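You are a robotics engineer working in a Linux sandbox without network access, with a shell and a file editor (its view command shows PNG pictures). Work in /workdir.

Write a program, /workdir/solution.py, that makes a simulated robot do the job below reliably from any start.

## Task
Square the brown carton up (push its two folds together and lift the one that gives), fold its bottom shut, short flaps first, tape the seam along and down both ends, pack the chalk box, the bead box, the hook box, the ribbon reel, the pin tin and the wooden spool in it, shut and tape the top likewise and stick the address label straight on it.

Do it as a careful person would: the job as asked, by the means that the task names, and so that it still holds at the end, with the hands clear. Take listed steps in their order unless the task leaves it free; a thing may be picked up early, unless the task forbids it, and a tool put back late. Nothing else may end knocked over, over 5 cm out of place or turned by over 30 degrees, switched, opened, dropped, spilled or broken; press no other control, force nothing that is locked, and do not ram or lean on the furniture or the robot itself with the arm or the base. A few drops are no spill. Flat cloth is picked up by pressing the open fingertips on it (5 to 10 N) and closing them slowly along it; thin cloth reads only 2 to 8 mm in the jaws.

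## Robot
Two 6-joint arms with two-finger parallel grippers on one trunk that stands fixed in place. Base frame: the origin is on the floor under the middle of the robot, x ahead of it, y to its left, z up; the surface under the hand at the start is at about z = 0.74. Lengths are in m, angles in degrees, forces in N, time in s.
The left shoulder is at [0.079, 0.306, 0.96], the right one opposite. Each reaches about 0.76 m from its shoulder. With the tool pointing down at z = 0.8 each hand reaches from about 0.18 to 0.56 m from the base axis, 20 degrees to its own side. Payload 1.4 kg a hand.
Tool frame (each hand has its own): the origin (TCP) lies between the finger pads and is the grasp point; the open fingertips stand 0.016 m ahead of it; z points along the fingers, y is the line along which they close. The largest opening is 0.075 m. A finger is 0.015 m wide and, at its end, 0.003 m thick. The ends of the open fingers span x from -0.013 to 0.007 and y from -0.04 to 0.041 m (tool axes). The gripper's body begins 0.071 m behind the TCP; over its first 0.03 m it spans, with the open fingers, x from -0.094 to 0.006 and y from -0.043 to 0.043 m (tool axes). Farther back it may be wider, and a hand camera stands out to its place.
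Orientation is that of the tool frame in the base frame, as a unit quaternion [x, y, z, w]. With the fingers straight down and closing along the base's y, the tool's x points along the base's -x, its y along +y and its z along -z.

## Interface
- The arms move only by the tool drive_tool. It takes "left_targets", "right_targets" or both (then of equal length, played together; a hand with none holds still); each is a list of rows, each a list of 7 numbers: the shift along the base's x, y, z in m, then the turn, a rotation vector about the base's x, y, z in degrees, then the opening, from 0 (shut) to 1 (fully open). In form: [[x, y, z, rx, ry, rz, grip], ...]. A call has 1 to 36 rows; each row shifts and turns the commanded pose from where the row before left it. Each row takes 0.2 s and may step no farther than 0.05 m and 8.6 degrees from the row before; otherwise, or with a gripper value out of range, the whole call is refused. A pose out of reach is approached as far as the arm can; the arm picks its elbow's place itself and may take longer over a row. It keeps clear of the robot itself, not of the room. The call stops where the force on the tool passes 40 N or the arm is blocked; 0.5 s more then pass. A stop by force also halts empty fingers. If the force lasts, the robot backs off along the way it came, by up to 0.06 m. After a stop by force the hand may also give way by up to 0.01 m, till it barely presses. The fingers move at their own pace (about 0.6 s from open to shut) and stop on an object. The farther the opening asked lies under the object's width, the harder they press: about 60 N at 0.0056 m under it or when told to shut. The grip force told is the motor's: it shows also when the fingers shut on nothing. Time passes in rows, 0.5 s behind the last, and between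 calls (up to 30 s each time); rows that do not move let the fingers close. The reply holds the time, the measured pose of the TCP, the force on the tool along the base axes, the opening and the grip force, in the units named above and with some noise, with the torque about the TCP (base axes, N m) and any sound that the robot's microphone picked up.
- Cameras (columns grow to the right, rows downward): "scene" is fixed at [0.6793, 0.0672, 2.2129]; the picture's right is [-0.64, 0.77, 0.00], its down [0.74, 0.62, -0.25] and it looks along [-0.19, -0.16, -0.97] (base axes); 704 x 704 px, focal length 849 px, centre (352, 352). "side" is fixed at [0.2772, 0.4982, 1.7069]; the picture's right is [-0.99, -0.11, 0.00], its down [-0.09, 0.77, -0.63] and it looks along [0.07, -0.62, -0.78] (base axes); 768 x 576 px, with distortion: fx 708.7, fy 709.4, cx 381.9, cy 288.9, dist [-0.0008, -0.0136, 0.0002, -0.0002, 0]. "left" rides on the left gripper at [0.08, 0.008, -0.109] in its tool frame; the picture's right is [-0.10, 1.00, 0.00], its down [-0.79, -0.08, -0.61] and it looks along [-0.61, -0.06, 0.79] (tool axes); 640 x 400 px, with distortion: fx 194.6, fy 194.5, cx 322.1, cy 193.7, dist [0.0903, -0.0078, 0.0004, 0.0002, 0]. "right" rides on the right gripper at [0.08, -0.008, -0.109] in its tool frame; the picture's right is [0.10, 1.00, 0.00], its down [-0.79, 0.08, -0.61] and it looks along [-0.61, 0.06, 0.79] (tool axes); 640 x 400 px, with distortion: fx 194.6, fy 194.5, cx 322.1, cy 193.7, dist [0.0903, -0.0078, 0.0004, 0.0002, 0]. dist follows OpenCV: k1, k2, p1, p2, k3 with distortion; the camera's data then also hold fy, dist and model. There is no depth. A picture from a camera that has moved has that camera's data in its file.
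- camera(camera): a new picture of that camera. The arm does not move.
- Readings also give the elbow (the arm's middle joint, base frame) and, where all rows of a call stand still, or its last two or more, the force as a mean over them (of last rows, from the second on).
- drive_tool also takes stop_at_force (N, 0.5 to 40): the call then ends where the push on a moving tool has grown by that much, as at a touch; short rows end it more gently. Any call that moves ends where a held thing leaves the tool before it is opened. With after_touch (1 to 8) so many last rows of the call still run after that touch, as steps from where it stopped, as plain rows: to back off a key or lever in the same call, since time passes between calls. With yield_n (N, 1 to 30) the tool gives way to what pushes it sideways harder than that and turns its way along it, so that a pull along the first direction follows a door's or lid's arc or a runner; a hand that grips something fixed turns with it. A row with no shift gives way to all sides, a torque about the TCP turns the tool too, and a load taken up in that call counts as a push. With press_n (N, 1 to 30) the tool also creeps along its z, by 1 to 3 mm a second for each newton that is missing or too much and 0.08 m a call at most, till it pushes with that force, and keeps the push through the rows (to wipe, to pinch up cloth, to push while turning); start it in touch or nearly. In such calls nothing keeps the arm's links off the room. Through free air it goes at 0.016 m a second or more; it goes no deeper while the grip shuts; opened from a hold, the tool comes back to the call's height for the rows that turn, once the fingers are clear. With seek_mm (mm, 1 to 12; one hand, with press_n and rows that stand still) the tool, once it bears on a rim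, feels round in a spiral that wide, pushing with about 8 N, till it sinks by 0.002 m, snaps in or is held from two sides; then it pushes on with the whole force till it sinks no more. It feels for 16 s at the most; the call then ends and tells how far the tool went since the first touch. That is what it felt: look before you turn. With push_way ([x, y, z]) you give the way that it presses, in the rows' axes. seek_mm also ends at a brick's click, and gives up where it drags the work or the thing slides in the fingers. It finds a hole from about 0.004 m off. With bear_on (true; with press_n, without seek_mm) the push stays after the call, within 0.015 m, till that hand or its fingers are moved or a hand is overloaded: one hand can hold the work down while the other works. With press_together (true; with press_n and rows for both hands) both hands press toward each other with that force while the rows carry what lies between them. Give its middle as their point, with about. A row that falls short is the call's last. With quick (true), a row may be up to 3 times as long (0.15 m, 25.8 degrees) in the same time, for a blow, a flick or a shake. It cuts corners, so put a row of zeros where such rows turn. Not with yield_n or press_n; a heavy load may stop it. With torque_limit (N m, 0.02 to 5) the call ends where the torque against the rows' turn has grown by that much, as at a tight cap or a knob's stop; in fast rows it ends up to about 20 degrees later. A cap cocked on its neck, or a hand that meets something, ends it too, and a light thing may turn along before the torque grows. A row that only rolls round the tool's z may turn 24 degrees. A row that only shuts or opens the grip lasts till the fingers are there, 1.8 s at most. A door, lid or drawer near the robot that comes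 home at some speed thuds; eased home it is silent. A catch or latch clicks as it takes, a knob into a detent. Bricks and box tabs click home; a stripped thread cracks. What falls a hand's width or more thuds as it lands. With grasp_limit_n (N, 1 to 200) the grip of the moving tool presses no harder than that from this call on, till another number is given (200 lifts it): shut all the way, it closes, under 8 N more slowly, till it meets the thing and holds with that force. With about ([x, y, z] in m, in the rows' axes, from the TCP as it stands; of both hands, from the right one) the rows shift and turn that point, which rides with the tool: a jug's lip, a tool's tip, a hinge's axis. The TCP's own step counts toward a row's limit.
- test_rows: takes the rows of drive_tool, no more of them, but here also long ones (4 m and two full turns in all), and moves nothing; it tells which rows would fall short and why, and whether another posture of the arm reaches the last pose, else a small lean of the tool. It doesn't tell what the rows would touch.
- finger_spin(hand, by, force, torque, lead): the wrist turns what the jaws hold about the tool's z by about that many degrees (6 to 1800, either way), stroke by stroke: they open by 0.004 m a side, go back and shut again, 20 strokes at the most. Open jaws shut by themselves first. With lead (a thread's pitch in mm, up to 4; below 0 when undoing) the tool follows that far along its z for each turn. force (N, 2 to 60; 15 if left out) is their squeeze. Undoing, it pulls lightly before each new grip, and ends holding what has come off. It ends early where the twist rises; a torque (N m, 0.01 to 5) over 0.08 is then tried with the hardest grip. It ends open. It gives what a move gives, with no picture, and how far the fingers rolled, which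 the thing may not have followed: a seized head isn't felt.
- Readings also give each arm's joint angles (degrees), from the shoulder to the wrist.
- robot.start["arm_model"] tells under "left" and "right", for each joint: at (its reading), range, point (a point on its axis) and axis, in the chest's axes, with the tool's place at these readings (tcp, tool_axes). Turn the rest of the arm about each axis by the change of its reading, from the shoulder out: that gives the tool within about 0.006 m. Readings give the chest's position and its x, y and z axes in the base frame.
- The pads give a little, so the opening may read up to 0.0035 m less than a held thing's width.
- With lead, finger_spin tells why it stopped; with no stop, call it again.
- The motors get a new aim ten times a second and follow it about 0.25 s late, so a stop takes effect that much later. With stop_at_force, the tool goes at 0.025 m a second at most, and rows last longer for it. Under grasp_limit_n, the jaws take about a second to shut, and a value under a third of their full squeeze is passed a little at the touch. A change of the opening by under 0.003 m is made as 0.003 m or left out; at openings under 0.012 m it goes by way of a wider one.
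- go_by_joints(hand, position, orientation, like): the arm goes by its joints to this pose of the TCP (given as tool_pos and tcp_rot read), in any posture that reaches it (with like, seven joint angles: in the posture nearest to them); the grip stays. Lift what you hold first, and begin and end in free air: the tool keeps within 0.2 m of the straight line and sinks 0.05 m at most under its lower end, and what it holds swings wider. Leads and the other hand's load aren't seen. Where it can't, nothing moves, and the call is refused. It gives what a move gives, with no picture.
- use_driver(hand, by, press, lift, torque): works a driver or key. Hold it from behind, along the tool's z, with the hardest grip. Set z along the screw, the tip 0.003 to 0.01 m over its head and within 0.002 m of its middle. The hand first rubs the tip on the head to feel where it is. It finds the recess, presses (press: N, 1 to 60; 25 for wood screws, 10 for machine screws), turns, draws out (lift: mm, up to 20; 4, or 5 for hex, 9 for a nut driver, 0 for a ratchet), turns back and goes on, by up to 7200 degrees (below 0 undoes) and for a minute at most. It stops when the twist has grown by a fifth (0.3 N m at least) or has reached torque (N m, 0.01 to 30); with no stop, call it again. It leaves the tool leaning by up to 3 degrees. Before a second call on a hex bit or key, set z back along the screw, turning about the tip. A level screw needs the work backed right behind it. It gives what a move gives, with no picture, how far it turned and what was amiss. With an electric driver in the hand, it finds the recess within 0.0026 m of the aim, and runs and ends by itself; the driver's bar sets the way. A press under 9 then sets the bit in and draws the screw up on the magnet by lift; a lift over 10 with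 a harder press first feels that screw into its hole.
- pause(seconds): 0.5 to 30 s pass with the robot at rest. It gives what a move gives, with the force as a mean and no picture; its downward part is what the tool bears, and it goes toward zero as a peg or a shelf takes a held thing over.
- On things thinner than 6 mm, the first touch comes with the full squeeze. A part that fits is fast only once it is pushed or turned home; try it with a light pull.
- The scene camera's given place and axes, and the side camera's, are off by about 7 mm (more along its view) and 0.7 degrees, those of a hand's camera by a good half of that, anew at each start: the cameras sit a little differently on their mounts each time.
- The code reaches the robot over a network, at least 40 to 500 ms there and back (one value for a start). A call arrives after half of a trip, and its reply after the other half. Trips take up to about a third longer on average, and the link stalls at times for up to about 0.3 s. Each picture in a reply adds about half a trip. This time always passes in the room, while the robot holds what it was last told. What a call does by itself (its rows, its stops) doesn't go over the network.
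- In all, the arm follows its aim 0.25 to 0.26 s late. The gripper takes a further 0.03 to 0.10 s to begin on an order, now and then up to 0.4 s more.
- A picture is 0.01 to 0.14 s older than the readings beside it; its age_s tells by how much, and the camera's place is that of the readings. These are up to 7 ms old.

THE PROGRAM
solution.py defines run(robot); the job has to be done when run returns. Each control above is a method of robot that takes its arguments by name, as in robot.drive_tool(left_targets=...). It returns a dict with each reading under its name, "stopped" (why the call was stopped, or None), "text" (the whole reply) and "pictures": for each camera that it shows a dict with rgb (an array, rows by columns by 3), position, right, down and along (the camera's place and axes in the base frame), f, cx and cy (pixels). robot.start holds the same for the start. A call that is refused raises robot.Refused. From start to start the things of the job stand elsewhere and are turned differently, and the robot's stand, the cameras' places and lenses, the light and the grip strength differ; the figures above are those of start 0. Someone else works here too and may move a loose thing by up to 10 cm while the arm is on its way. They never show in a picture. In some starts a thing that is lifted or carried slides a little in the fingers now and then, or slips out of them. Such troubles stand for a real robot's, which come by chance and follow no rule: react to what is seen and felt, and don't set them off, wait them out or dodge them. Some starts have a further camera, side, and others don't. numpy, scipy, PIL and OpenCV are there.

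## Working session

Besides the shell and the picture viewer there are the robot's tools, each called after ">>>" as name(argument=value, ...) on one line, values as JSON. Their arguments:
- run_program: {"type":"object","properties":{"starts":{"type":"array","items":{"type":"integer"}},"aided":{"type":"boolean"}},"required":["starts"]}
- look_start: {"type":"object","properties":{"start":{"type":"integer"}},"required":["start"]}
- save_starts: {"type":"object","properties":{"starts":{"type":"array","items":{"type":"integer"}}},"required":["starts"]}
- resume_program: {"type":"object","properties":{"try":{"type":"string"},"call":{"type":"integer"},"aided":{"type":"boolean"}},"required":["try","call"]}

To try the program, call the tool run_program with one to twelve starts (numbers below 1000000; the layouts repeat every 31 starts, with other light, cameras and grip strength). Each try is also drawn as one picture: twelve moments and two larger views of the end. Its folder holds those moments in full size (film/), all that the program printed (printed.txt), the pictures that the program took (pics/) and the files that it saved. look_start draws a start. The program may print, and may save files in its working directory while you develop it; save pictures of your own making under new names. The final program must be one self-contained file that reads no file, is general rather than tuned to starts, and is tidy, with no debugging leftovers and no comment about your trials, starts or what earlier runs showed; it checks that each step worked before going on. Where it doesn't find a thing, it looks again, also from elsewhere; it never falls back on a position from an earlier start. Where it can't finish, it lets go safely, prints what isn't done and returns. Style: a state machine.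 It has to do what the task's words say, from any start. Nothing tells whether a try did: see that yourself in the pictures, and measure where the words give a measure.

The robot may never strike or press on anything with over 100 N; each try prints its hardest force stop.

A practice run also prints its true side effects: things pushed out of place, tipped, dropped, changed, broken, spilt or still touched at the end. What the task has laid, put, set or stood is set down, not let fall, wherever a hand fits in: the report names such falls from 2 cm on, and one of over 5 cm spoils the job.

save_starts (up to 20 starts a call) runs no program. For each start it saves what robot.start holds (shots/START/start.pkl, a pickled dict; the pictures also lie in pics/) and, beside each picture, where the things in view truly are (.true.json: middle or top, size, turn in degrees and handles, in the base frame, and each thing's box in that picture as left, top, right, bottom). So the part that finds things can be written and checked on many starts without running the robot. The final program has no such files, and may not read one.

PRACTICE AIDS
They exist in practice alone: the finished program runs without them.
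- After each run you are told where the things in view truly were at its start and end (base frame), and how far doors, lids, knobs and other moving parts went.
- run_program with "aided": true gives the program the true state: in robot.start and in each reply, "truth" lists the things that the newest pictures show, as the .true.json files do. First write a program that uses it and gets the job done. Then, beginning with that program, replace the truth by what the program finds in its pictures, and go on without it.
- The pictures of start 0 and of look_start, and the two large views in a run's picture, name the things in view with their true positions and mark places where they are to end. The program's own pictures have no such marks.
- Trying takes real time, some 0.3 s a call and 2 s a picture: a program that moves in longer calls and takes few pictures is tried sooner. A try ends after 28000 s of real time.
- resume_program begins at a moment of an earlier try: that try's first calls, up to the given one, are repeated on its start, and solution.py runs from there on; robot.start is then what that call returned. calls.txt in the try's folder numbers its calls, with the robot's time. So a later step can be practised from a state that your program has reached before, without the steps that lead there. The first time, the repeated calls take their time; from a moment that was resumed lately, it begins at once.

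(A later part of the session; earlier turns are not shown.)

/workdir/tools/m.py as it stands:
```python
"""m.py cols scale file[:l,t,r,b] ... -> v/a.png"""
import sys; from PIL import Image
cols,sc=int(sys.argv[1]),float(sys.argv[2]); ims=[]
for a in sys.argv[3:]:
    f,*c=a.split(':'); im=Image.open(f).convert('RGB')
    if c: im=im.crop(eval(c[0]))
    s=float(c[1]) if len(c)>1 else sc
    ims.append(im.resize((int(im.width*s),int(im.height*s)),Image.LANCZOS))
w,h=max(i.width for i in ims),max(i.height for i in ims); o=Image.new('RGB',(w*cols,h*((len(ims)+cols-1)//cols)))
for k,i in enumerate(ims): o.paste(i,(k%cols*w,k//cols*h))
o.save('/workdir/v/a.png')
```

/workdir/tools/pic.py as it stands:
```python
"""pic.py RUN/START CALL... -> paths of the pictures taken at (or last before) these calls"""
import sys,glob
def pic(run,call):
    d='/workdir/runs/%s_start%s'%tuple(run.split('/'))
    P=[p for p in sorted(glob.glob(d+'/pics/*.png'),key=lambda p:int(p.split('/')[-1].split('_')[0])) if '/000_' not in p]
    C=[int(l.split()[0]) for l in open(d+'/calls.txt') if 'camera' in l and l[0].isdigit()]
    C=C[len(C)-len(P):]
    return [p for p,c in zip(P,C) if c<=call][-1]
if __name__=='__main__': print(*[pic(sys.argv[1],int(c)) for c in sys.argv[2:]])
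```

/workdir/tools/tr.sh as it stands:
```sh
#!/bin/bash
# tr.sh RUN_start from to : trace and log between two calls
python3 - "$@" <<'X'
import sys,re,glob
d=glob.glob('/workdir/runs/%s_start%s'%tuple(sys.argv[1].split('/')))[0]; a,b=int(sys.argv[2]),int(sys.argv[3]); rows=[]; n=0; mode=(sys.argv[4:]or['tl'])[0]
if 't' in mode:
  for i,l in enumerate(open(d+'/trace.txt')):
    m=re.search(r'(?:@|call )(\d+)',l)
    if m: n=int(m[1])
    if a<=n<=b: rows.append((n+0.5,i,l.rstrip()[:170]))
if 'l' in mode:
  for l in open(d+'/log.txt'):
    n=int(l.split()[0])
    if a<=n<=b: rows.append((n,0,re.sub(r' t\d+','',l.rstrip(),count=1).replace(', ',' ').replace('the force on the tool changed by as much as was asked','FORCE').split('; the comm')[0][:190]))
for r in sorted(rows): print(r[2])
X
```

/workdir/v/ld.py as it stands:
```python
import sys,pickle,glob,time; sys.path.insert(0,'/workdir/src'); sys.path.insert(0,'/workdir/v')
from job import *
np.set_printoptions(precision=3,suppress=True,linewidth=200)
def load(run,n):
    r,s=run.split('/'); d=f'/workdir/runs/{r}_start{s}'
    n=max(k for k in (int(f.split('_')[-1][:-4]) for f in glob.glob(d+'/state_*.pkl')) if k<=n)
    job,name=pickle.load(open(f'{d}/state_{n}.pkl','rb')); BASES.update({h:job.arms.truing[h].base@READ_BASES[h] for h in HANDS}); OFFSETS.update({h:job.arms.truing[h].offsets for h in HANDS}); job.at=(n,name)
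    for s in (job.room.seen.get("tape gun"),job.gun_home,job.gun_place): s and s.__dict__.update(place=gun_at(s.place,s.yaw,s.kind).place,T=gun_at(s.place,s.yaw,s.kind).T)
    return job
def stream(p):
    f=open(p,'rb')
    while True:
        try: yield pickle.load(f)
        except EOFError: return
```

```bash
cd /workdir && tools/tr.sh 108/88 735 810 t | cut -c1-170; echo; tools/tr.sh 108/88 755 792 l | cut -c1-150
```

```text
  fit@738 slr (0.566 -0.153 -45) sk91 L87 R89 N42 F42 sup0.94 n574 | [0 0 2] y-45.0 t90 sk89 bT41 fT42 lB90 lT87 rT87
== take_gun call 738 t1154 cpu61
  see@740 tape gun right 0.68 [2 0] 0
  peek@743 [0 0 2] y-45.0 t90 sk89 bT41 fT42 lB90 lT87
  peek@745 [0 0 2] y-45.0 t90 sk89 bT41 fT42 lB90 lT87 gun err(uvw) [1 2 5] y54.0 t0 | est y54 t2
== tape call 745 t1167 cpu62
  fit@750 slr (0.566 -0.153 -45) sk91 L86 R89 N41 F43 sup0.85 n328 | [ 1 -1  2] y-45.0 t90 sk89 bB90 bT41 fT42 lT87 rT87
    hold [-0.0046 -0.0004 -0.0046] [-7.3  6.  26.2]
  fit@753 sl (0.563 -0.153 -45) sk90 L90 R90 N89 F88 sup0.76 n191 | [-2 -1  2] y-45.0 t90 sk89 bT90 fT88 lT90 rT90
    roll [ 0.1275 -0.046  88.      0.      0.    ] [ 0.1248  0.0008 -0.0517] 89 []
    roll [ 0.1275 -0.046  88.     -6.5     0.    ] [ 0.1316  0.003  -0.0522] 87 ['rip', 'snap', 'rip', 'snap', 'rip']
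    roll [ 0.1275 -0.036  88.     -6.5    -1.    ] [ 0.1318  0.0025 -0.0434] 87 []
    roll [ 0.1275 -0.024  88.     -6.5    -1.    ] [ 0.1317  0.0026 -0.0304] 87 ['rip']
    roll [ 0.1275 -0.008  88.     -6.5    -1.    ] [ 0.1313  0.0025 -0.0119] 87 ['rip']
    roll [ 0.1275 -0.004  88.     -1.     -1.    ] [ 0.1254  0.0051 -0.0059] 89 []
    roll [ 0.098  0.02  88.     0.     0.   ] [0.0936 0.0017 0.0142] 89 []
    roll [ 0.096  0.014 88.     0.     6.5  ] [0.093  0.0049 0.0116] 89 ['rip']
    roll [ 0.05   0.014 88.    -1.     6.5  ] [0.0508 0.009  0.013 ] 88 ['rip', 'rip']
  peek@763 [-2  0  2] y-45.0 t90 sk89 bT90 fT90 lT90 rT90 gun err(uvw) [-3  2  4] y-28.0 t91 | est y3 t91
    hold [-0.0061 -0.0022  0.0016] [-0.7  2.  20.3]
    roll [ 0.     0.014 78.    -1.     6.5  ] [-0.0033  0.0098  0.0127] 79 ['rip', 'rip', 'rip']
    roll [-0.04   0.014 60.    -1.     6.5  ] [-0.0388  0.0091  0.0118] 60 ['rip']
    roll [-0.075  0.014 52.    -1.     6.5  ] [-0.073   0.0063  0.0103] 52 ['rip', 'rip']
    roll [-0.104  0.014 46.    -1.     6.5  ] [-0.1036  0.0046  0.0097] 46 ['rip']
  peek@771 [-2  0  2] y-45.0 t90 sk89 bT90 fB90 fT90 lB90 lT90 gun err(uvw) [-1  6  4] y-45.0 t90 | est y-43 t90
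    roll [-0.1315 -0.012  38.      0.      1.    ] [-0.1373 -0.0001 -0.0275] 40 []
    roll [-0.1275 -0.014  38.      7.5     0.    ] [-0.1293 -0.0011 -0.0248] 39 []
    roll [-0.1275 -0.014  38.     10.      0.    ] [-0.1275 -0.0005 -0.0244] 39 []
    roll [-0.1275 -0.014  38.     12.5     0.    ] [-0.1007 -0.0221 -0.0143] 34 []
    roll [-0.1275 -0.022  38.     12.5     1.    ] [-0.0993 -0.0231 -0.0217] 34 []
    roll [-0.1275 -0.032  38.     12.5     1.    ] [-0.0984 -0.0246 -0.0303] 34 []
    roll [-0.1275 -0.042  38.     12.5     1.    ] [-0.0959 -0.0273 -0.0386] 33 []
  peek@779 [-22 -24   2] y-27.0 t90 sk89 bT90 fB90 fT90 lB90 lT90 gun err(uvw) [-3 -1  4] y-55.0 t85 | est y-53 t86
    roll [-0.1275 -0.054  42.      1.      1.    ] [-0.1265 -0.0037 -0.0648] 43 []
    roll [-0.1275 -0.054  46.      2.      1.    ] [-0.1185 -0.0077 -0.0633] 45 []
    roll [-0.1275 -0.054  50.      2.      1.    ] [-0.1184 -0.0078 -0.062 ] 49 []
    roll [-0.1275 -0.054  54.      2.      1.    ] [-0.1163 -0.0085 -0.0624] 53 []
    roll [-0.1275 -0.054  58.      2.      1.    ] [-0.1171 -0.0073 -0.0626] 57 []
    roll [-0.1275 -0.054  62.      2.      1.    ] [-0.1153 -0.0072 -0.0628] 61 []
    roll [-0.1275 -0.054  66.      2.      1.    ] [-0.1205 -0.0045 -0.0626] 66 []
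    roll [-0.1275 -0.054  70.      2.      1.    ] [-0.1253 -0.0008 -0.0604] 70 []
    roll [-0.1275 -0.054  74.      2.      1.    ] [-0.1282  0.0038 -0.0564] 75 []
    roll [-0.16  0.05 65.    0.    0.  ] [-0.162   0.0018  0.042 ] 66 []
    roll [-0.02  0.08 70.    0.    0.  ] [-0.0235 -0.0004  0.0739] 71 []
    rips [1, 1, 3] [3] [7] [0]
Trouble in tape: the tape does not run along the whole seam and down both ends
   at call 791 tape_seam:152<tape:156
  peek@797 [-22 -24   2] y-27.0 t90 sk89 bT90 fB90 fT90 lB90 lT90 gun err(uvw) [3 2 7] y38.0 t1 | est y38 t2
  fit@807 slr (0.604 -0.144 -27) sk92 L86 R90 N88 F91 sup0.89 n510 | [-2 -1  2] y-27.0 t90 sk89 bT90 fT90 lB90 lT90
  fit@807 slr (0.604 -0.144 -27) sk92 L84 R84 N46 F48 sup0.74 n508 | [-2 -1  2] y-27.0 t90 sk89 bT90 fT90 lB90 lT90
  fit@807 slr (0.604 -0.144 -27) sk92 L86 R90 N88 F91 sup0.89 n510 | [-2 -1  2] y-27.0 t90 sk89 bT90 fT90 lB90 lT90
== take_gun call 808 t1296 cpu65
    goal [ 0.475  -0.2     0.7945] -52.0
Trouble in take_gun: there is no room to shift the carton
   at call 808 required:12<carry:156<take_gun:145

755 roll:80<roll_on_end:100 R8 [0.6698 -0.2568 0.9937] F[1.2 -4.7 -4.9] w0.0218 heard: rip snap rip snap rip
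756 roll:80<roll_on_end:104 R3 [0.6698 -0.2568 1.0033] F[6.7 -5.4 -3.6] w0.0218
757 roll:80<roll_on_end:104 R3 [0.6693 -0.2569 1.0164] F[3.5 -3.9 -6.0] w0.0218 heard: rip
758 roll:80<roll_on_end:104 R3 [0.6689 -0.2566 1.0349] F[0.6 -3.8 -5.6] w0.0218 heard: rip
759 roll:80<tape_seam:121 R7 [0.6733 -0.2612 1.0413] F[-2.8 -0.4 -5.5] w0.0218
760 roll:80<tape_seam:123 R10 [0.6517 -0.2414 1.0606] F[4.6 -0.6 -2.5] w0.0218
761 roll:80<tape_seam:125 R6 [0.6514 -0.2412 1.0533] F[1.1 -1.2 5.1] w0.0218 heard: rip
762 roll:80<tape_seam:127 R9 [0.6195 -0.207 1.0542] F[1.4 -1.1 4.8] w0.0218 heard: rip rip
764 tape_seam:131<tape:156 L16 [0.5376 -0.2097 0.9425] F[2.7 -1.5 -1.6] w0.0000
765 tape_seam:134<tape:156 L12 [0.5422 -0.0487 0.9022] F[0.2 -0.1 -1.0] w0.0000
766 hold_down:93<tape_seam:135 L14 [0.5373 -0.0484 0.8619] F[-0.7 2.0 20.3] w0.0000
767 roll:80<tape_seam:137 R15 [0.5601 -0.146 1.0555] F[1.0 -0.8 6.7] w0.0218 heard: rip rip rip
768 roll:80<tape_seam:137 R18 [0.4895 -0.0762 1.043] F[2.1 -0.1 3.9] w0.0218 heard: rip
769 roll:80<tape_seam:137 R10 [0.447 -0.0353 1.0313] F[1.0 0.0 3.9] w0.0218 heard: rip rip
770 roll:80<tape_seam:137 R8 [0.4126 -0.0016 1.0211] F[0.8 -1.0 3.4] w0.0218 heard: rip
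772 roll:80<tape_seam:140 R19 [0.3765 0.0317 0.9757] F[-1.0 -0.8 -3.4] w0.0218
773 roll:80<roll_on_end:100 R7 [0.3825 0.0205 0.9767] F[-4.5 5.5 -2.6] w0.0218
774 roll:80<roll_on_end:100 R2 [0.3847 0.0177 0.9767] F[-5.2 5.0 -4.1] w0.0218
775 roll:80<roll_on_end:100 R2 [0.3899 -0.0018 0.9756] F[-5.3 3.5 -3.7] w0.0218
776 roll:80<roll_on_end:104 R2 [0.3899 -0.0021 0.9667] F[-5.8 5.9 -2.0] w0.0218
777 roll:80<roll_on_end:104 R2 [0.3889 -0.0037 0.9576] F[-7.8 4.3 -0.6] w0.0218
778 roll:80<roll_on_end:104 R2 [0.3888 -0.0047 0.9472] F[-7.0 3.8 -1.4] w0.0218
780 roll:80<tape_seam:143 R11 [0.3877 0.0177 0.9433] F[-0.5 -0.8 -5.9] w0.0218
781 roll:80<tape_seam:146 R3 [0.3986 0.0048 0.9504] F[0.0 1.2 -5.4] w0.0218
782 roll:80<tape_seam:146 R3 [0.4063 -0.0033 0.9588] F[0.5 0.6 -5.9] w0.0218
783 roll:80<tape_seam:146 R3 [0.4156 -0.0122 0.9643] F[-0.6 0.7 -5.4] w0.0218
784 roll:80<tape_seam:146 R3 [0.4258 -0.0205 0.9707] F[0.0 -0.1 -5.8] w0.0218
785 roll:80<tape_seam:146 R3 [0.4353 -0.0305 0.9751] F[1.0 1.8 -4.9] w0.0218
786 roll:80<tape_seam:146 R3 [0.4438 -0.0371 0.9801] F[-2.7 0.4 -4.0] w0.0218
787 roll:80<tape_seam:146 R3 [0.4519 -0.0437 0.9856] F[-3.5 1.9 -3.2] w0.0218
788 roll:80<tape_seam:146 R3 [0.4619 -0.0509 0.9916] F[-3.7 0.8 -0.2] w0.0218
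789 roll:80<tape_seam:147 R16 [0.4164 -0.0047 1.086] F[0.0 0.1 -5.5] w0.0218
790 roll:80<tape_seam:148 R9 [0.5263 -0.1179 1.1206] F[-3.4 -0.6 -6.3] w0.0218
791 tape_seam:149<tape:156 L11 [0.5408 -0.0481 0.9093] F[0.0 -0.7 -1.1] w0.0000
792 free_hands:252<regroup:273 L4 [0.5389 -0.0479 0.9075] F[2.1 -1.1 0.2] w0.0000
```

```bash
cd /workdir && python3 tools/m.py 2 1.5 $(python3 tools/pic.py 108/88 779):100,0,540,400 $(python3 tools/pic.py 108/88 771):100,150,500,550 $(python3 tools/pic.py 108/88 805):100,150,500,550 $(python3 tools/pic.py 108/88 806):100,0,540,400; for s in 82 83 85 86 90 92; do grep -h -A4 "roll \[-0.1315 -0.012" runs/108_start$s/trace.txt | cut -c1-130 | head -3;  grep -h "rips" runs/108_start$s/trace.txt; done
```

```text
    roll [-0.1315 -0.012  38.      0.      1.    ] [-0.1379  0.0013 -0.0198] 39 []
    roll [-0.1275 -0.014  38.      7.5     0.    ] [-0.1316 -0.0007 -0.0208] 39 ['rip']
    roll [-0.1275 -0.022  38.      7.5     1.    ] [-0.131  -0.0009 -0.0272] 39 ['rip']
    rips [3] [3] [8] [3]
    rips [3] [3] [8] [2]
    roll [-0.1315 -0.012  38.      0.      1.    ] [-0.1402  0.     -0.0182] 40 []
    roll [-0.1275 -0.014  38.      7.5     0.    ] [-0.1297 -0.0017 -0.0167] 38 ['rip']
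    roll [-0.1275 -0.022  38.      7.5     1.    ] [-0.129  -0.0018 -0.0244] 38 []
    rips [3] [3] [6] [3]
    rips [3] [3] [8] [3]
    roll [-0.1315 -0.012  38.      0.      1.    ] [-0.1402  0.0011 -0.0188] 40 []
    roll [-0.1275 -0.014  38.      7.5     0.    ] [-0.132   0.0007 -0.0181] 39 ['rip']
    roll [-0.1275 -0.022  38.      7.5     1.    ] [-0.1316  0.001  -0.0278] 39 ['rip']
    rips [3] [3] [8] [3]
    rips [3] [3] [6] [3]
    roll [-0.1315 -0.012  38.      0.      1.    ] [-0.1386 -0.0027 -0.0191] 40 []
    roll [-0.1275 -0.014  38.      7.5     0.    ] [-0.1276 -0.0084 -0.0177] 38 ['rip']
    roll [-0.1275 -0.022  38.      7.5     1.    ] [-0.1275 -0.0065 -0.0269] 38 []
    rips [3] [3] [8] [2]
    rips [3] [3] [7] [3]
    roll [-0.1315 -0.012  38.      0.      1.    ] [-0.1375  0.0007 -0.0181] 39 []
    roll [-0.1275 -0.014  38.      7.5     0.    ] [-0.1286 -0.0018 -0.0185] 38 ['rip']
    roll [-0.1275 -0.022  38.      7.5     1.    ] [-0.1291 -0.0031 -0.026 ] 38 []
    rips [3] [3] [7] [2]
    rips [3] [3] [8] [3]
    roll [-0.1315 -0.012  38.      0.      1.    ] [-0.139  -0.0003 -0.0205] 40 []
    roll [-0.1275 -0.014  38.      7.5     0.    ] [-0.1281 -0.0019 -0.0157] 38 ['rip']
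    roll [-0.1275 -0.022  38.      7.5     1.    ] [-0.1277 -0.0026 -0.0238] 38 []
    rips [3] [3] [8] [3]
    rips [3] [3] [7] [3]
```

View /workdir/v/a.png

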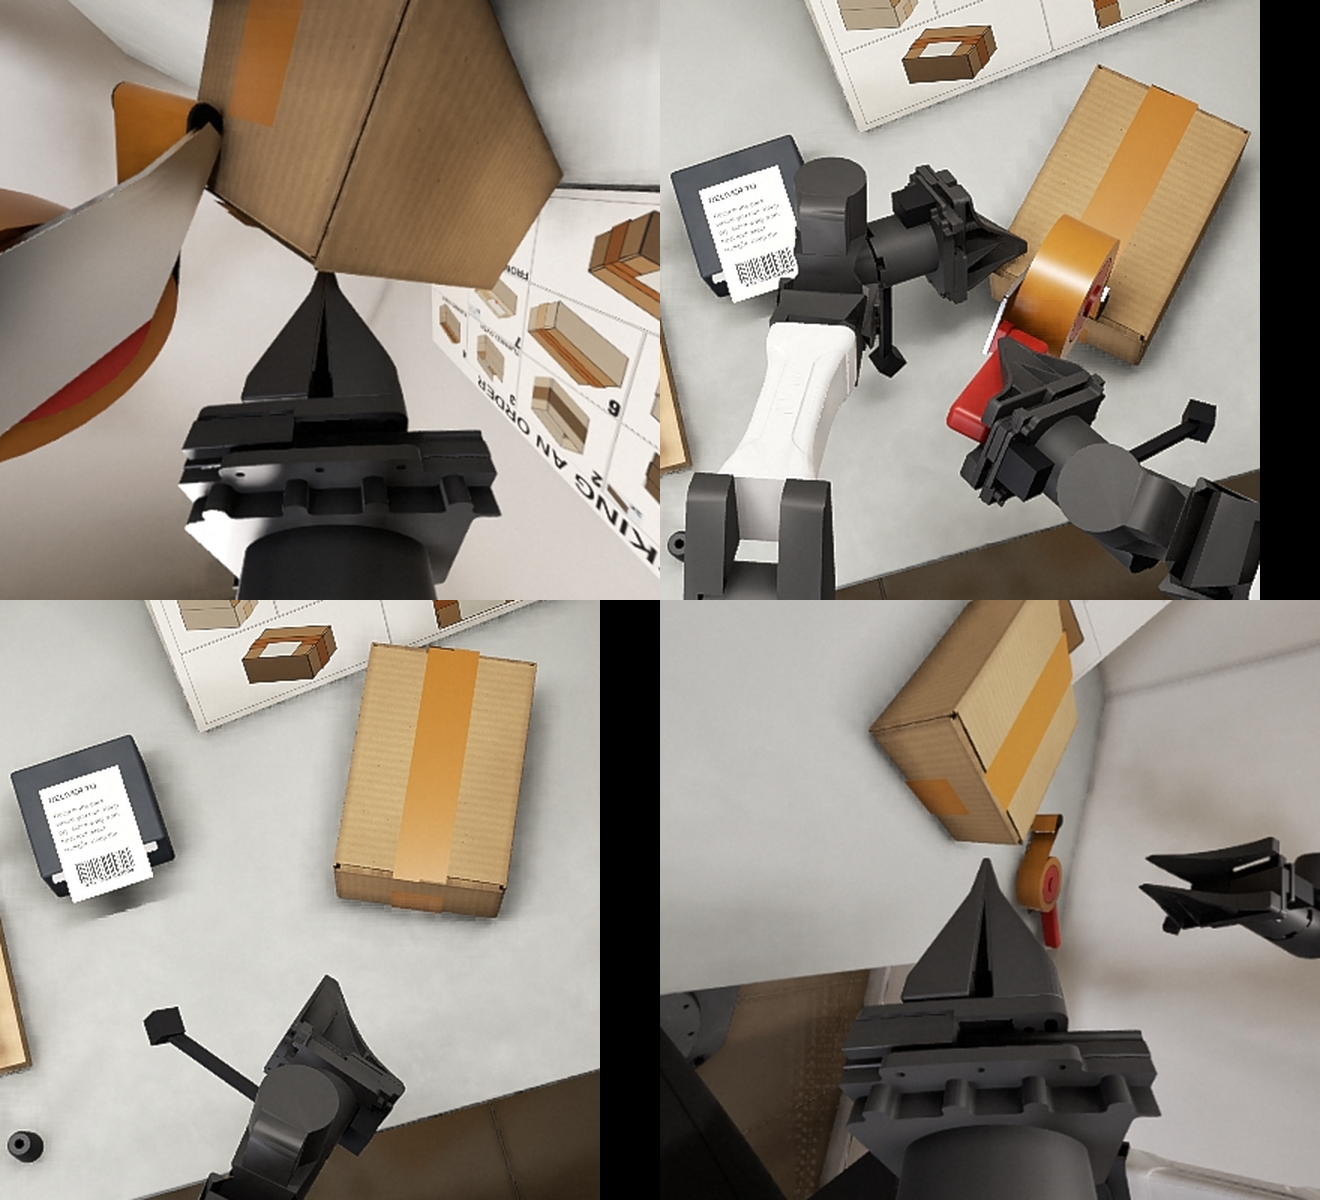

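```bash
cd /workdir && for d in runs/09[5-9]_* runs/10*_*; do r=$(grep -h "rips" $d/trace.txt 2>/dev/null | sed 's/ *rips //' | tr '\n' '|'); [ -n "$r" ] && echo "$(basename $d) $r total $(grep -o ' rip' $d/log.txt | wc -l) snaps $(grep -o ' snap' $d/log.txt | wc -l)"; done; python3 - <<'X'
import sys; sys.path.insert(0,'v')
from ld import *
for n,k,kw,r in stream('runs/108_start88/calls.pkl'):
    if n in (755,770): print(n,[ (a,b) for a,b in r.items() if 'sound' in a or 'heard' in a])
X
```

```text
095_start13 [3] [3] [8] [3]|[3] [2] [9] [2]| total 33 snaps 2
095_start18 [3] [3] [7] [3]|[3] [3] [8] [0]|[3] [3] [7] [3]| total 46 snaps 3
095_start9 [3] [3] [8] [3]|[3] [3] [8] [2]| total 33 snaps 2
099_start1 [3] [3] [6] [3]| total 15 snaps 1
099_start10 [3] [3] [7] [3]|[3] [3] [8] [3]| total 33 snaps 2
099_start13 [3] [2] [8] [3]|[3] [3] [8] [3]| total 33 snaps 2
099_start25 [3] [3] [8] [3]|[3] [3] [8] [3]|[3] [3] [7] [3]|[3] [3] [8] [3]| total 67 snaps 4
099_start27 [3] [3] [8] [3]| total 17 snaps 1
099_start3 [3] [1] [3] [1]|[3] [3] [8] [3]|[3] [3] [8] [3]| total 46 snaps 5
099_start8 [3] [3] [7] [2]|[3] [3] [7] [2]| total 31 snaps 2
101_start31 [3] [3] [8] [3]|[3] [2] [6] [3]| total 31 snaps 2
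101_start32 [3] [3] [7] [3]|[3] [3] [7] [3]| total 32 snaps 2
101_start37 [3] [2] [8] [2]|[3] [2] [7] [2]| total 29 snaps 2
101_start42 [3] [2] [7] [3]|[3] [2] [8] [3]| total 31 snaps 2
101_start43 [3] [2] [7] [3]|[3] [3] [8] [3]| total 32 snaps 2
101_start45 [3] [3] [8] [3]| total 17 snaps 1
107_start64 [3] [3] [7] [2]|[3] [3] [7] [2]| total 30 snaps 2
107_start66 [3] [3] [8] [3]|[3] [2] [6] [3]| total 31 snaps 2
107_start67 [3] [3] [7] [3]| total 16 snaps 1
107_start69 [3] [3] [8] [2]|[2] [2] [7] [2]| total 30 snaps 2
107_start74 [3] [3] [7] [2]|[3] [3] [7] [3]| total 31 snaps 2
107_start76 [3] [3] [8] [3]|[3] [3] [8] [3]| total 34 snaps 2
107_start77 [3] [2] [8] [3]|[3] [2] [8] [3]| total 46 snaps 3
107_start78 [3] [2] [7] [3]|[3] [3] [8] [1]| total 46 snaps 5
107_start79 [3] [3] [8] [3]|[3] [3] [8] [3]| total 34 snaps 2
108_start81 [3] [3] [7] [2]| total 15 snaps 1
108_start82 [3] [3] [8] [3]|[3] [3] [8] [2]| total 34 snaps 2
108_start83 [3] [3] [6] [3]|[3] [3] [8] [3]| total 32 snaps 2
108_start85 [3] [3] [8] [3]|[3] [3] [6] [3]| total 32 snaps 2
108_start86 [3] [3] [8] [2]|[3] [3] [7] [3]| total 33 snaps 2
108_start88 [3] [3] [8] [3]|[1, 1, 3] [3] [7] [0]| total 32 snaps 4
108_start90 [3] [3] [7] [2]|[3] [3] [8] [3]| total 33 snaps 2
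108_start91 [3] [3] [7] [3]| total 16 snaps 1
108_start92 [3] [3] [8] [3]|[3] [3] [7] [3]| total 33 snaps 2
755 [('heard', 'rip, snap, rip, snap, rip')]
770 [('heard', 'rip')]
```

```bash
cd /workdir && for d in 095_start18 107_start78; do echo $d; grep -B14 "rips \[3\] \[3\] \[8\] \[[01]\]" runs/$d/trace.txt | head -0; awk '/roll \[-0.075/{p=1} p{print} /-0.054/{p=0}' runs/$d/trace.txt | cut -c1-130; done; echo; for d in runs/10[178]_*; do grep -h -A2 "roll \[-0.104 " $d/trace.txt | grep roll | cut -c45-110 | tr '\n' ' ' | sed 's/  */ /g'; echo; done
```

```text
095_start18
    roll [-0.075  0.014 52.    -1.     6.5  ] [-0.0772 -0.0002  0.0132] 53 ['rip']
    roll [-0.104  0.014 46.    -1.     6.5  ] [-0.1073 -0.0007  0.0121] 47 ['rip']
  peek@326 [-1  2  0] y-50.0 t90 sk87 bB90 fB90 lB90 gun err(uvw) [ 0  6 -2] y-50.0 t89 | est y-49 t89
    roll [-0.1315 -0.012  38.      0.      1.    ] [-0.1403 -0.0004 -0.0184] 40 []
    roll [-0.1275 -0.012  38.      6.5     1.    ] [-0.1282 -0.0058 -0.017 ] 39 ['rip']
    roll [-0.1275 -0.022  38.      6.5     1.    ] [-0.1282 -0.0059 -0.0261] 38 ['rip']
    roll [-0.1275 -0.032  38.      6.5     1.    ] [-0.1284 -0.0066 -0.0357] 38 []
    roll [-0.1275 -0.042  38.      6.5     1.    ] [-0.1281 -0.0072 -0.0466] 38 ['rip']
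  peek@332 [-7  5  0] y-48.0 t90 sk87 bB90 fB90 lB90 gun err(uvw) [-2  0 -4] y-52.0 t88 | est y-53 t88
    roll [-0.1275 -0.054  42.      1.      1.    ] [-0.1266 -0.0071 -0.0559] 42 []
    roll [-0.075  0.014 52.    -1.     6.5  ] [-0.0772  0.0042  0.0089] 53 ['rip', 'rip']
    roll [-0.104  0.014 46.    -1.     6.5  ] [-0.1065  0.0039  0.0085] 47 ['rip']
  peek@769 [-6  2  2] y-43.0 t90 sk87 bT90 fB90 fT90 lB90 lT90 gun err(uvw) [-3  6  3] y-43.0 t89 | est y-41 t90
    roll [-0.1315 -0.012  38.      0.      1.    ] [-0.1388  0.0021 -0.025 ] 40 []
    roll [-0.1275 -0.012  38.      6.5     1.    ] [-0.1254 -0.0044 -0.0206] 38 []
    roll [-0.1275 -0.022  38.      6.5     1.    ] [-0.1255 -0.0043 -0.0298] 38 []
    roll [-0.1275 -0.032  38.      6.5     1.    ] [-0.1256 -0.0042 -0.0396] 38 []
    roll [-0.1275 -0.042  38.      6.5     1.    ] [-0.1257 -0.0045 -0.05  ] 38 []
  peek@775 [-6  3  2] y-43.0 t90 sk87 bT90 fB90 fT90 lB90 lT90 gun err(uvw) [-4  0  2] y-45.0 t88 | est y-44 t88
    roll [-0.1275 -0.054  42.      1.      1.    ] [-0.1278 -0.0028 -0.0622] 42 []
    roll [-0.075  0.014 52.    -1.     6.5  ] [-0.0761  0.0047  0.0093] 52 ['rip']
    roll [-0.104  0.014 46.    -1.     6.5  ] [-0.1069  0.0035  0.0083] 46 ['rip']
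  peek@834 [-3  1  2] y-43.0 t90 sk87 bT90 fB90 fT90 lB90 lT90 gun err(uvw) [-3  7  1] y-43.0 t90 | est y-42 t90
    roll [-0.1315 -0.012  38.      0.      1.    ] [-0.1386  0.0014 -0.0237] 40 []
    roll [-0.1275 -0.012  38.      6.5     1.    ] [-0.1275 -0.0025 -0.022 ] 38 ['rip']
    roll [-0.1275 -0.022  38.      6.5     1.    ] [-0.128  -0.0032 -0.0312] 38 ['rip']
    roll [-0.1275 -0.032  38.      6.5     1.    ] [-0.1281 -0.0034 -0.0424] 38 []
    roll [-0.1275 -0.042  38.      6.5     1.    ] [-0.1283 -0.0033 -0.0508] 38 ['rip']
  peek@840 [-3  1  2] y-43.0 t90 sk87 bT90 fB90 fT90 lB90 lT90 gun err(uvw) [-2 -1 -2] y-45.0 t88 | est y-45 t88
    roll [-0.1275 -0.054  42.      1.      1.    ] [-0.1266 -0.0026 -0.0616] 42 []
107_start78
    roll [-0.075  0.014 52.    -1.     6.5  ] [-0.0792  0.0003  0.011 ] 53 ['rip']
    roll [-0.104  0.014 46.    -1.     6.5  ] [-0.1069 -0.0001  0.0109] 47 ['rip']
  peek@300 [1 0 0] y-50.0 t90 sk88 bB90 fB90 lB90 gun err(uvw) [-4  3  0] y-50.0 t90 | est y-50 t89
    roll [-0.1315 -0.012  38.      0.      1.    ] [-0.1374 -0.002  -0.0186] 40 []
    roll [-0.1275 -0.012  38.      6.5     1.    ] [-0.1304 -0.0035 -0.0193] 39 ['rip']
    roll [-0.1275 -0.022  38.      6.5     1.    ] [-0.1306 -0.0024 -0.0276] 40 ['rip']
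    roll [-0.1275 -0.032  38.      6.5     1.    ] [-0.1306 -0.0024 -0.0383] 40 []
    roll [-0.1275 -0.042  38.      6.5     1.    ] [-0.131  -0.0027 -0.0487] 40 ['rip']
  peek@306 [1 1 0] y-50.0 t90 sk88 bB90 fB90 lB90 gun err(uvw) [-6 -1 -3] y-51.0 t90 | est y-52 t89
    roll [-0.1275 -0.054  42.      1.      1.    ] [-0.1257 -0.0032 -0.0556] 42 []
    roll [-0.075  0.014 52.    -1.     6.5  ] [-0.0757  0.0044  0.0092] 53 ['rip', 'rip']
    roll [-0.104  0.014 46.    -1.     6.5  ] [-0.1059  0.0042  0.009 ] 47 ['rip']
  peek@807 [-2  3  2] y-57.0 t90 sk88 bT90 fB90 fT90 lB90 lT90 gun err(uvw) [-2  4  4] y-57.0 t90 | est y-55 t90
    roll [-0.1315 -0.012  38.      0.      1.    ] [-0.1378  0.0033 -0.0241] 40 []
    roll [-0.1275 -0.012  38.      6.5     1.    ] [-0.127  -0.0014 -0.0224] 39 []
    roll [-0.1275 -0.022  38.      6.5     1.    ] [-0.1273 -0.0007 -0.0311] 39 []
    roll [-0.1275 -0.032  38.      6.5     1.    ] [-0.1276 -0.0006 -0.0412] 39 ['rip']
    roll [-0.1275 -0.042  38.      6.5     1.    ] [-0.1277 -0.0005 -0.0512] 39 []
  peek@813 [-2  3  2] y-57.0 t90 sk88 bT90 fB90 fT90 lB90 lT90 gun err(uvw) [-5 -2  2] y-58.0 t89 | est y-58 t89
    roll [-0.1275 -0.054  42.      1.      1.    ] [-0.1249 -0.0009 -0.0585] 42 []
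    roll [-0.075  0.014 52.    -1.     6.5  ] [-0.0767  0.0067  0.0102] 53 ['rip', 'rip']
    roll [-0.104  0.014 46.    -1.     6.5  ] [-0.1047  0.0062  0.0096] 47 ['rip', 'rip']
  peek@870 [-1  0  2] y-57.0 t90 sk88 bT90 fB90 fT90 lB90 lT90 gun err(uvw) [-1  4  3] y-57.0 t90 | est y-55 t90
Trouble in tape: right hand out of reach, approached as far as the arm can: row 12 (row 12: the arm would meet the other arm; shor
   at call 871 run:168<line:174<roll:80<tape_seam:130<tape:154
  peek@880 [-1  0  2] y-57.0 t90 sk88 bT90 fB90 fT90 lB90 lT90 gun err(uvw) [1 2 1] y40.0 t5 | est y40 t3
    astray left (np.float64(0.012069586151202395), np.float64(1.3442992410017875))
    astray right (np.float64(0.014394191119496946), np.float64(2.82617037178049))
  fit@890 slr (0.523 -0.244 -57) sk92 L86 R82 N88 F91 sup0.79 n517 | [ 1 -1  2] y-57.0 t90 sk88 bT90 fT90 lB90 lT90 rT90
  fit@890 slr (0.522 -0.243 -57) sk92 L87 R83 N87 F91 sup0.77 n507 | [1 0 2] y-57.0 t90 sk88 bT90 fT90 lB90 lT90 rT90
  fit@890 slr (0.522 -0.244 -57) sk92 L86 R84 N89 F92 sup0.78 n524 | [ 1 -1  2] y-57.0 t90 sk88 bT90 fT90 lB90 lT90 rT90
== take_gun call 891 t1454 cpu80
  see@893 tape gun right 0.69 [6 2] 0
Trouble in take_gun: the tape gun is not where it was seen
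   at call 893 approach:125<lift_gun:15<take_gun:148
  fit@902 slr (0.522 -0.244 -57) sk92 L82 R83 N88 F92 sup0.77 n521 | [ 1 -1  2] y-57.0 t90 sk88 bT90 fT90 lB90 lT90 rT90
== take_gun call 903 t1480 cpu82
  see@905 tape gun right 0.83 [6 1] 1
  peek@908 [ 1 -1  2] y-57.0 t90 sk88 fT90 lB90 lT90 
  peek@910 [ 1 -1  2] y-57.0 t90 sk88 fT90 lB90 lT90 gun err(uvw) [-2  2  0] y42.0 t0 | est y43 t0
  peek@913 [ 1 -1  2] y-57.0 t90 sk88 fT90 lB90 lT90 gun err(uvw) [-2  2  1] y38.0 t1 | est y39 t0
== take_gun call 916 t1495 cpu82
  see@918 tape gun right 0.69 [7 1] 1
  peek@921 [ 1 -1  2] y-57.0 t90 sk88 fT90 lB90 lT90 
  peek@923 [ 1 -1  2] y-57.0 t90 sk88 fT90 lB90 lT90 gun err(uvw) [-1  1  2] y38.0 t0 | est y39 t1
== tape call 923 t1508 cpu83
  fit@929 slr (0.521 -0.243 -57) sk92 L86 R84 N86 F87 sup0.56 n265 | [0 0 2] y-57.0 t90 sk88 bT90 fT90 lT90 rT90
  fit@929 slr (0.521 -0.243 -57) sk91 L86 R84 N84 F87 sup0.55 n258 | [0 0 2] y-57.0 t90 sk88 bT90 fT90 lT90 rT90
    hold [-0.0055  0.0001 -0.0058] [-2.7  5.5 25.5]
  fit@932 sl (0.518 -0.242 -57) sk91 L90 R90 N83 F85 sup0.57 n223 | [-3  2  2] y-57.0 t90 sk88 bT90 fT90 lT90 rT90
  fit@932 sl (0.516 -0.241 -57) sk91 L90 R90 N78 F85 sup0.58 n217 | [-4  2  2] y-57.0 t90 sk88 bT90 fT90 lT90 rT90
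Trouble in tape: the long flaps do not go down
   at call 932 tape_seam:105<tape:154
  peek@940 [-2  0  2] y-57.0 t90 sk88 bT90 fT90 lT90 rT90 gun err(uvw) [0 2 2] y38.0 t1 | est y39 t1
Not done: shutting and taping the top, sticking the label on, tidying up.
END call 948 t1560 cpu86 mem263 [0.582, -0.198, 0.792] y-57.0 t90

] [-0.1069 -0.0001 0.0095] 47 ['rip'] . ] [-0.1372 0.0001 -0.0195] 40 [] ] [-0.1034 0.0046 0.0083] 47 ['rip'] . ] [-0.1328 0.0062 -0.0211] 39 [] 
] [-0.1046 -0.0027 0.0127] 46 ['rip'] . ] [-0.1358 -0.0021 -0.0205] 40 [] ] [-0.1043 -0.0015 0.0117] 47 ['rip'] . ] [-0.1356 -0.0023 -0.0212] 39 [] 

] [-0.1062 -0.0026 0.0104] 47 ['rip'] . ] [-0.1379 0.0009 -0.0184] 39 [] ] [-0.103 -0.0043 0.0091] 47 ['rip'] . ] [-0.1312 0.0014 -0.0117] 39 [] 
] [-0.1036 -0.001 0.0129] 46 ['rip'] . ] [-0.1409 0.0015 -0.0211] 40 [] ] [-0.105 -0.0033 0.0109] 46 ['rip', 'rip'] . ] [-0.1369 -0.003 -0.0212] 40 [] 
] [-0.1058 0.0005 0.0115] 47 ['rip', 'rip'] . ] [-0.1393 -0.0002 -0.0189] 40 [] ] [-0.1072 -0.0005 0.01 ] 47 ['rip', 'rip'] . ] [-0.1367 0.0007 -0.0191] 40 [] 
] [-0.1088 -0.0002 0.01 ] 47 ['rip'] . ] [-0.1382 -0.0011 -0.0186] 39 [] 

] [-0.1095 -0.0014 0.007 ] 47 ['rip'] . ] [-0.1379 0.002 -0.0165] 39 [] ] [-0.109 -0.004 0.0055] 47 ['rip'] . ] [-0.1381 -0.0023 -0.0196] 40 [] 
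] [-0.1054 -0.0011 0.0104] 47 ['rip'] . ] [-0.1367 -0.0009 -0.019 ] 40 [] ] [-0.1074 -0.0025 0.0091] 47 ['rip'] . ] [-0.1369 -0.0017 -0.0182] 39 [] 
] [-0.1074 -0.0015 0.0109] 47 ['rip'] . ] [-0.1364 -0.0013 -0.019 ] 40 [] 
] [-0.1097 -0.001 0.0072] 47 ['rip'] . ] [-0.1378 -0.0001 -0.0185] 40 [] ] [-0.1217 -0.0032 -0.0038] 50 ['rip'] . ] [-0.1386 -0.0003 -0.0211] 40 [] 
] [-0.1084 -0.0006 0.0092] 47 ['rip'] . ] [-0.1393 0. -0.0192] 40 [] ] [-0.1076 -0.001 0.0078] 47 ['rip'] . ] [-0.1387 -0.0004 -0.0197] 40 [] 
] [-0.1063 -0.0008 0.0091] 47 ['rip', 'rip'] . ] [-0.1371 0.0016 -0.0192] 40 [] ] [-0.1092 -0.0033 0.0085] 47 ['rip'] . ] [-0.1413 0.0002 -0.0196] 40 [] 
] [-0.1049 -0.001 0.0099] 47 ['rip', 'rip'] . ] [-0.1368 0.0012 -0.0195] 40 [] ] [-0.1259 0.0003 -0.0009] 50 ['rip'] ] [-0.1031 -0.0015 0.01 ] 47 ['rip', 'rip'] . ] [-0.1372 -0.0005 -0.0219] 40 [] 
] [-0.1069 -0.0001 0.0109] 47 ['rip'] . ] [-0.1374 -0.002 -0.0186] 40 [] ] [-0.1059 0.0042 0.009 ] 47 ['rip'] . ] [-0.1378 0.0033 -0.0241] 40 [] ] [-0.1047 0.0062 0.0096] 47 ['rip', 'rip'] 
] [-0.1081 0.0002 0.0091] 47 ['rip'] . ] [-0.1388 0.0012 -0.0206] 40 [] ] [-0.1093 -0.0029 0.0076] 47 ['rip'] . ] [-0.1384 -0.0004 -0.0189] 40 [] 
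] [-0.1091 -0.0018 0.0104] 47 ['rip'] . ] [-0.1387 -0.0007 -0.0172] 40 [] 
] [-0.1068 0.0003 0.0113] 47 ['rip', 'rip'] . ] [-0.1379 0.0013 -0.0198] 39 [] ] [-0.1128 0.0006 0.0073] 48 ['rip'] . ] [-0.14 0.0018 -0.0202] 40 [] 
] [-0.1081 -0.0022 0.01 ] 47 ['rip'] . ] [-0.1402 0. -0.0182] 40 [] ] [-0.1061 0.0015 0.0084] 47 ['rip'] . ] [-0.1388 0.002 -0.0206] 40 [] 

] [-0.1089 0.0003 0.0103] 47 ['rip'] . ] [-0.1402 0.0011 -0.0188] 40 [] ] [-0.1079 -0.0025 0.0087] 47 ['rip'] . ] [-0.14 0.0014 -0.0181] 40 [] 
] [-0.1217 -0.0053 -0.003 ] 50 ['rip'] . ] [-0.1386 -0.0027 -0.0191] 40 [] ] [-0.1089 -0.0022 0.0095] 47 ['rip'] . ] [-0.1393 -0.0022 -0.0185] 40 [] 
] [-0.1065 -0.0033 0.0103] 47 ['rip'] . ] [-0.137 -0.0003 -0.0194] 40 [] ] [-0.1036 0.0046 0.0097] 46 ['rip'] . ] [-0.1373 -0.0001 -0.0275] 40 [] 

] [-0.1087 -0.0007 0.0099] 47 ['rip'] . ] [-0.1375 0.0007 -0.0181] 39 [] ] [-0.1048 -0.0004 0.0083] 47 ['rip'] . ] [-0.1338 -0.0002 -0.0191] 39 [] 
] [-0.1069 -0.0008 0.0116] 47 ['rip'] . ] [-0.1384 0.0013 -0.0182] 40 [] 
] [-0.1088 -0.0005 0.0098] 47 ['rip', 'rip'] . ] [-0.139 -0.0003 -0.0205] 40 [] ] [-0.1065 -0.0016 0.0092] 47 ['rip'] . ] [-0.1382 0.0013 -0.0199] 40 [] 
```

```bash
cd /workdir && tools/tr.sh 108/89 100 229 t | cut -c1-150 | grep -v "see@"; echo ======; tools/tr.sh 108/91 385 510 t | cut -c1-150 | grep -v "^  see@.*scene"
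```

```text
  fit@110 slr (0.436 -0.371 -109) sk2  sup0.86 n579 | [0 1 0] y-109.0 t0 sk2
  fit@115 slr (0.445 -0.354 -108) sk39  sup0.77 n648 | [0 0 0] y-108.0 t0 sk39
  fit@124 slr (0.454 -0.331 -109) sk68 L2 R2 N-1 sup0.81 n752 | [ 0 -1  0] y-109.0 t0 sk68 lB1
== stand call 124 t214 cpu19
    raise (37, -90, 0.02)
  fit@129 slr (0.454 -0.331 -109) sk68 L2 R1 N-2 sup0.80 n774 | [ 0 -1  0] y-109.0 t0 sk68 lB1
  fit@137 slr (0.354 -0.263 -70) sk68 L1 F4 sup0.63 n601 | [ 1 -3  0] y-70.0 t85 sk68 bB4 lB1
  fit@142 slr (0.348 -0.235 -70) sk90 N-1 F6 sup0.61 n572 | [ 1 -2 -1] y-70.0 t84 sk90 bB5 lB1
  fit@149 slr (0.356 -0.232 -67) sk85 L1 F2 sup0.84 n628 | [ 1 -1  0] y-67.0 t90 sk86 lB1
== stand call 149 t253 cpu24
== fold_short call 150 t253 cpu24
    bend R ('right', -15, -0.025, 1)
  fit@154 slr (0.355 -0.232 -67) sk86 L2 F2 sup0.76 n710 | [ 0 -2  0] y-67.0 t90 sk86 lB1
    trial [ 0.0013  0.0001 -0.0007  0.3245  0.0347 -0.0586] [2.1 0.7 1.4]
  peek@160 [ 2  1 -3] y-65.0 t90 sk84 bB-3 lB1 rB45
  fit@167 slr (0.353 -0.235 -64) sk82 L1 R22 N2 sup0.78 n616 | [1 0 0] y-64.0 t90 sk82 bB-2 lB1 rB20
    bend L ('right', 15, 0, -1)
  fit@171 slr (0.352 -0.236 -64) sk82 R22 sup0.68 n547 | [ 0 -2  0] y-64.0 t90 sk82 bB-2 lB1 rB20
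    trial [ 0.0008 -0.0016 -0.0007 -0.7133 -0.0531 -0.2456] [-0.3  0.4  1.3]
  peek@177 [-3  0 -3] y-64.0 t90 sk81 bB-2 fB-5 lB45 rB20
  fit@184 slr (0.355 -0.239 -64) sk81 L20 R22 N-1 sup0.83 n562 | [ 1 -2  0] y-64.0 t90 sk81 bB-2 fB-2 lB20 rB20
    press {'left': (0, 55, 0), 'right': (30, 62, 0)}
  fit@189 slr (0.354 -0.237 -64) sk82 L21 R22 sup0.83 n387 | [ 0 -1  0] y-64.0 t90 sk81 bB-2 fB-2 lB20 rB20
  fit@196 slr (0.358 -0.236 -63) sk86 L68 R69 N-1 F-1 sup0.80 n585 | [ 1 -2  0] y-63.0 t90 sk87 bB-2 fB-2 lB67 rB67
== crease_short call 196 t315 cpu29
    squeeze R ('right', 90, -0.045, 0)
  fit@200 slr (0.358 -0.236 -63) sk87 L66 R69 N-1 sup0.64 n572 | [ 1 -2  0] y-63.0 t90 sk87 bB-2 fB-2 lB67 rB67
    down [-0.0004 -0.0013  0.001 ] [-0.8 -0.6  2.8]
  peek@208 [-1 -6 -1] y-63.0 t90 sk87 bB-1 fB-2 rB166
    squeeze L ('right', 90, -0.03, 0)
  fit@214 slr (0.358 -0.238 -63) sk87 L68 R104 N-1 F-1 sup0.74 n460 | [ 0 -1  0] y-63.0 t90 sk87 bB-1 fB-1 lB67 rB114
    down [ 0.0013 -0.0002  0.0016] [0. 0. 2.]
  peek@222 [-2  3 -1] y-63.0 t90 sk87 bB-1 fB-1 lB166
  fit@228 slr (0.357 -0.239 -65) sk87 L95 R92 N-1 F-1 sup0.82 n616 | [ 1 -1  0] y-64.0 t90 sk87 bB-1 fB-1 lB93 rB89
== fold_long call 228 t349 cpu30
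    goal [ 0.435 -0.28   0.866] -57.0
Trouble in fold_long: there is no room to bend a flap
   at call 229 required:12<bend:185<fold_long:136
======
  fit@386 slr (0.458 -0.203 -76) sk92 R1 N2 F1 sup0.85 n546 | [1 2 2] y-76.0 t90 sk87
== stand call 386 t642 cpu37
== fetch call 387 t642 cpu38
    lift bead box ('left', 0, (-15, 0, np.float64(0.0), 0))
  see@389 bead box left 0.86 [1 2] 1
    width 0.0353 [ 0.0006 -0.0001 -0.0009]
== fetch call 398 t664 cpu38
    lift chalk box ('left', 0, (0, 0, np.float64(0.0), 0))
  see@400 chalk box left 0.81 [ 1 -2] 0
    width 0.0437 [ 0.0001  0.0008 -0.0015]
== fetch call 409 t683 cpu39
    lift chalk box ('right', np.float64(0.0), (np.int64(26), 0.005, 0, 0))
  see@412 chalk box right 0.82 [0 1] 1
    width 0.0461 [0.001  0.0019 0.0024]
== stow call 417 t701 cpu39
  fit@421 slr (0.455 -0.209 -76) sk92 R1 N2 F1 sup0.75 n341 | [0 1 2] y-76.0 t90 sk87 fB90 rB90
    way in chalk box [0.057 0.033 0.   ] 180 26 0.005 23.0
    inside 0.061 [ 0.0004 -0.      0.0011] [-0.2  0.6  0.3]
  peek@428 [0 1 2] y-76.0 t90 sk87 bB90 fB90 lB90 rB90
== fetch call 430 t722 cpu40
    lift bead box ('right', np.float64(0.0), (np.int64(5), 0, 0, 0))
  see@432 bead box right 0.76 [-1  2] 0
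    width 0.0351 [0.0033 0.0019 0.001 ]
== stow call 437 t735 cpu40
  fit@441 slr (0.452 -0.210 -76) sk92 R1 N2 F1 sup0.73 n339 | [0 2 2] y-76.0 t90 sk87
    way in bead box [-0.003  0.031  0.   ] 180 5 0 19.0
    inside 0.0478 [ 0.0011 -0.0002  0.023 ] [-0.8  0.6  3.6]
  peek@447 [0 2 2] y-76.0 t90 sk87 bB90 fB90 lB90 rB90
    inside 0.0478 [0.0002 0.0006 0.0234] [-0.5 -0.1  2. ]
  peek@453 [1 1 2] y-76.0 t90 sk87 bB90 fB90 lB90 rB90
    inside 0.0478 [-0.0004 -0.0004  0.0231] [-0.9 -1.   1.6]
  peek@459 [1 1 2] y-76.0 t90 sk87 bB90 fB90 lB90 rB90
Trouble in stow: the hand does not get into the carton
   at call 460 set_inside:92<stow:220
  fit@473 slr (0.451 -0.208 -76) sk92 L-1 N3 F1 sup0.82 n585 | [0 2 2] y-76.0 t90 sk87 lT-1
  fit@473 slr (0.452 -0.209 -76) sk92 L-1 N2 F1 sup0.82 n585 | [0 2 2] y-76.0 t90 sk87 lT-1
    review ribbon reel 0.251 [0.08   0.0032 0.    ]
== stow call 474 t793 cpu43
== fetch call 474 t793 cpu43
    lift bead box ('right', np.float64(0.0), (np.int64(5), 0, 0, 0))
  see@477 bead box right 0.81 [0 2] -1
    width 0.0351 [0.0017 0.0018 0.0009]
== stow call 481 t814 cpu43
  fit@485 slr (0.451 -0.209 -76) sk92 L-1 N2 F1 sup0.74 n340 | [0 0 2] y-76.0 t90 sk87 lT-1
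    way in bead box [-0.003  0.031  0.   ] 180 5 0 17.5
    inside 0.0478 [0.0008 0.0001 0.0227] [-0.3  0.9  3.8]
  peek@493 [0 0 2] y-76.0 t90 sk87 bB90 fB90 lB90 rB90
    inside 0.0478 [ 0.0009 -0.0007  0.0233] [-1.7 -0.2  1.2]
  peek@499 [0 0 2] y-76.0 t90 sk87 bB90 fB90 lB90 rB90
    inside 0.0478 [-0.0006  0.0011  0.0228] [-0.3  0.4  3.2]
  peek@505 [0 0 2] y-76.0 t90 sk87 bB90 fB90 lB90 rB90
Trouble in stow: the hand does not get into the carton
   at call 506 set_inside:92<stow:220
```

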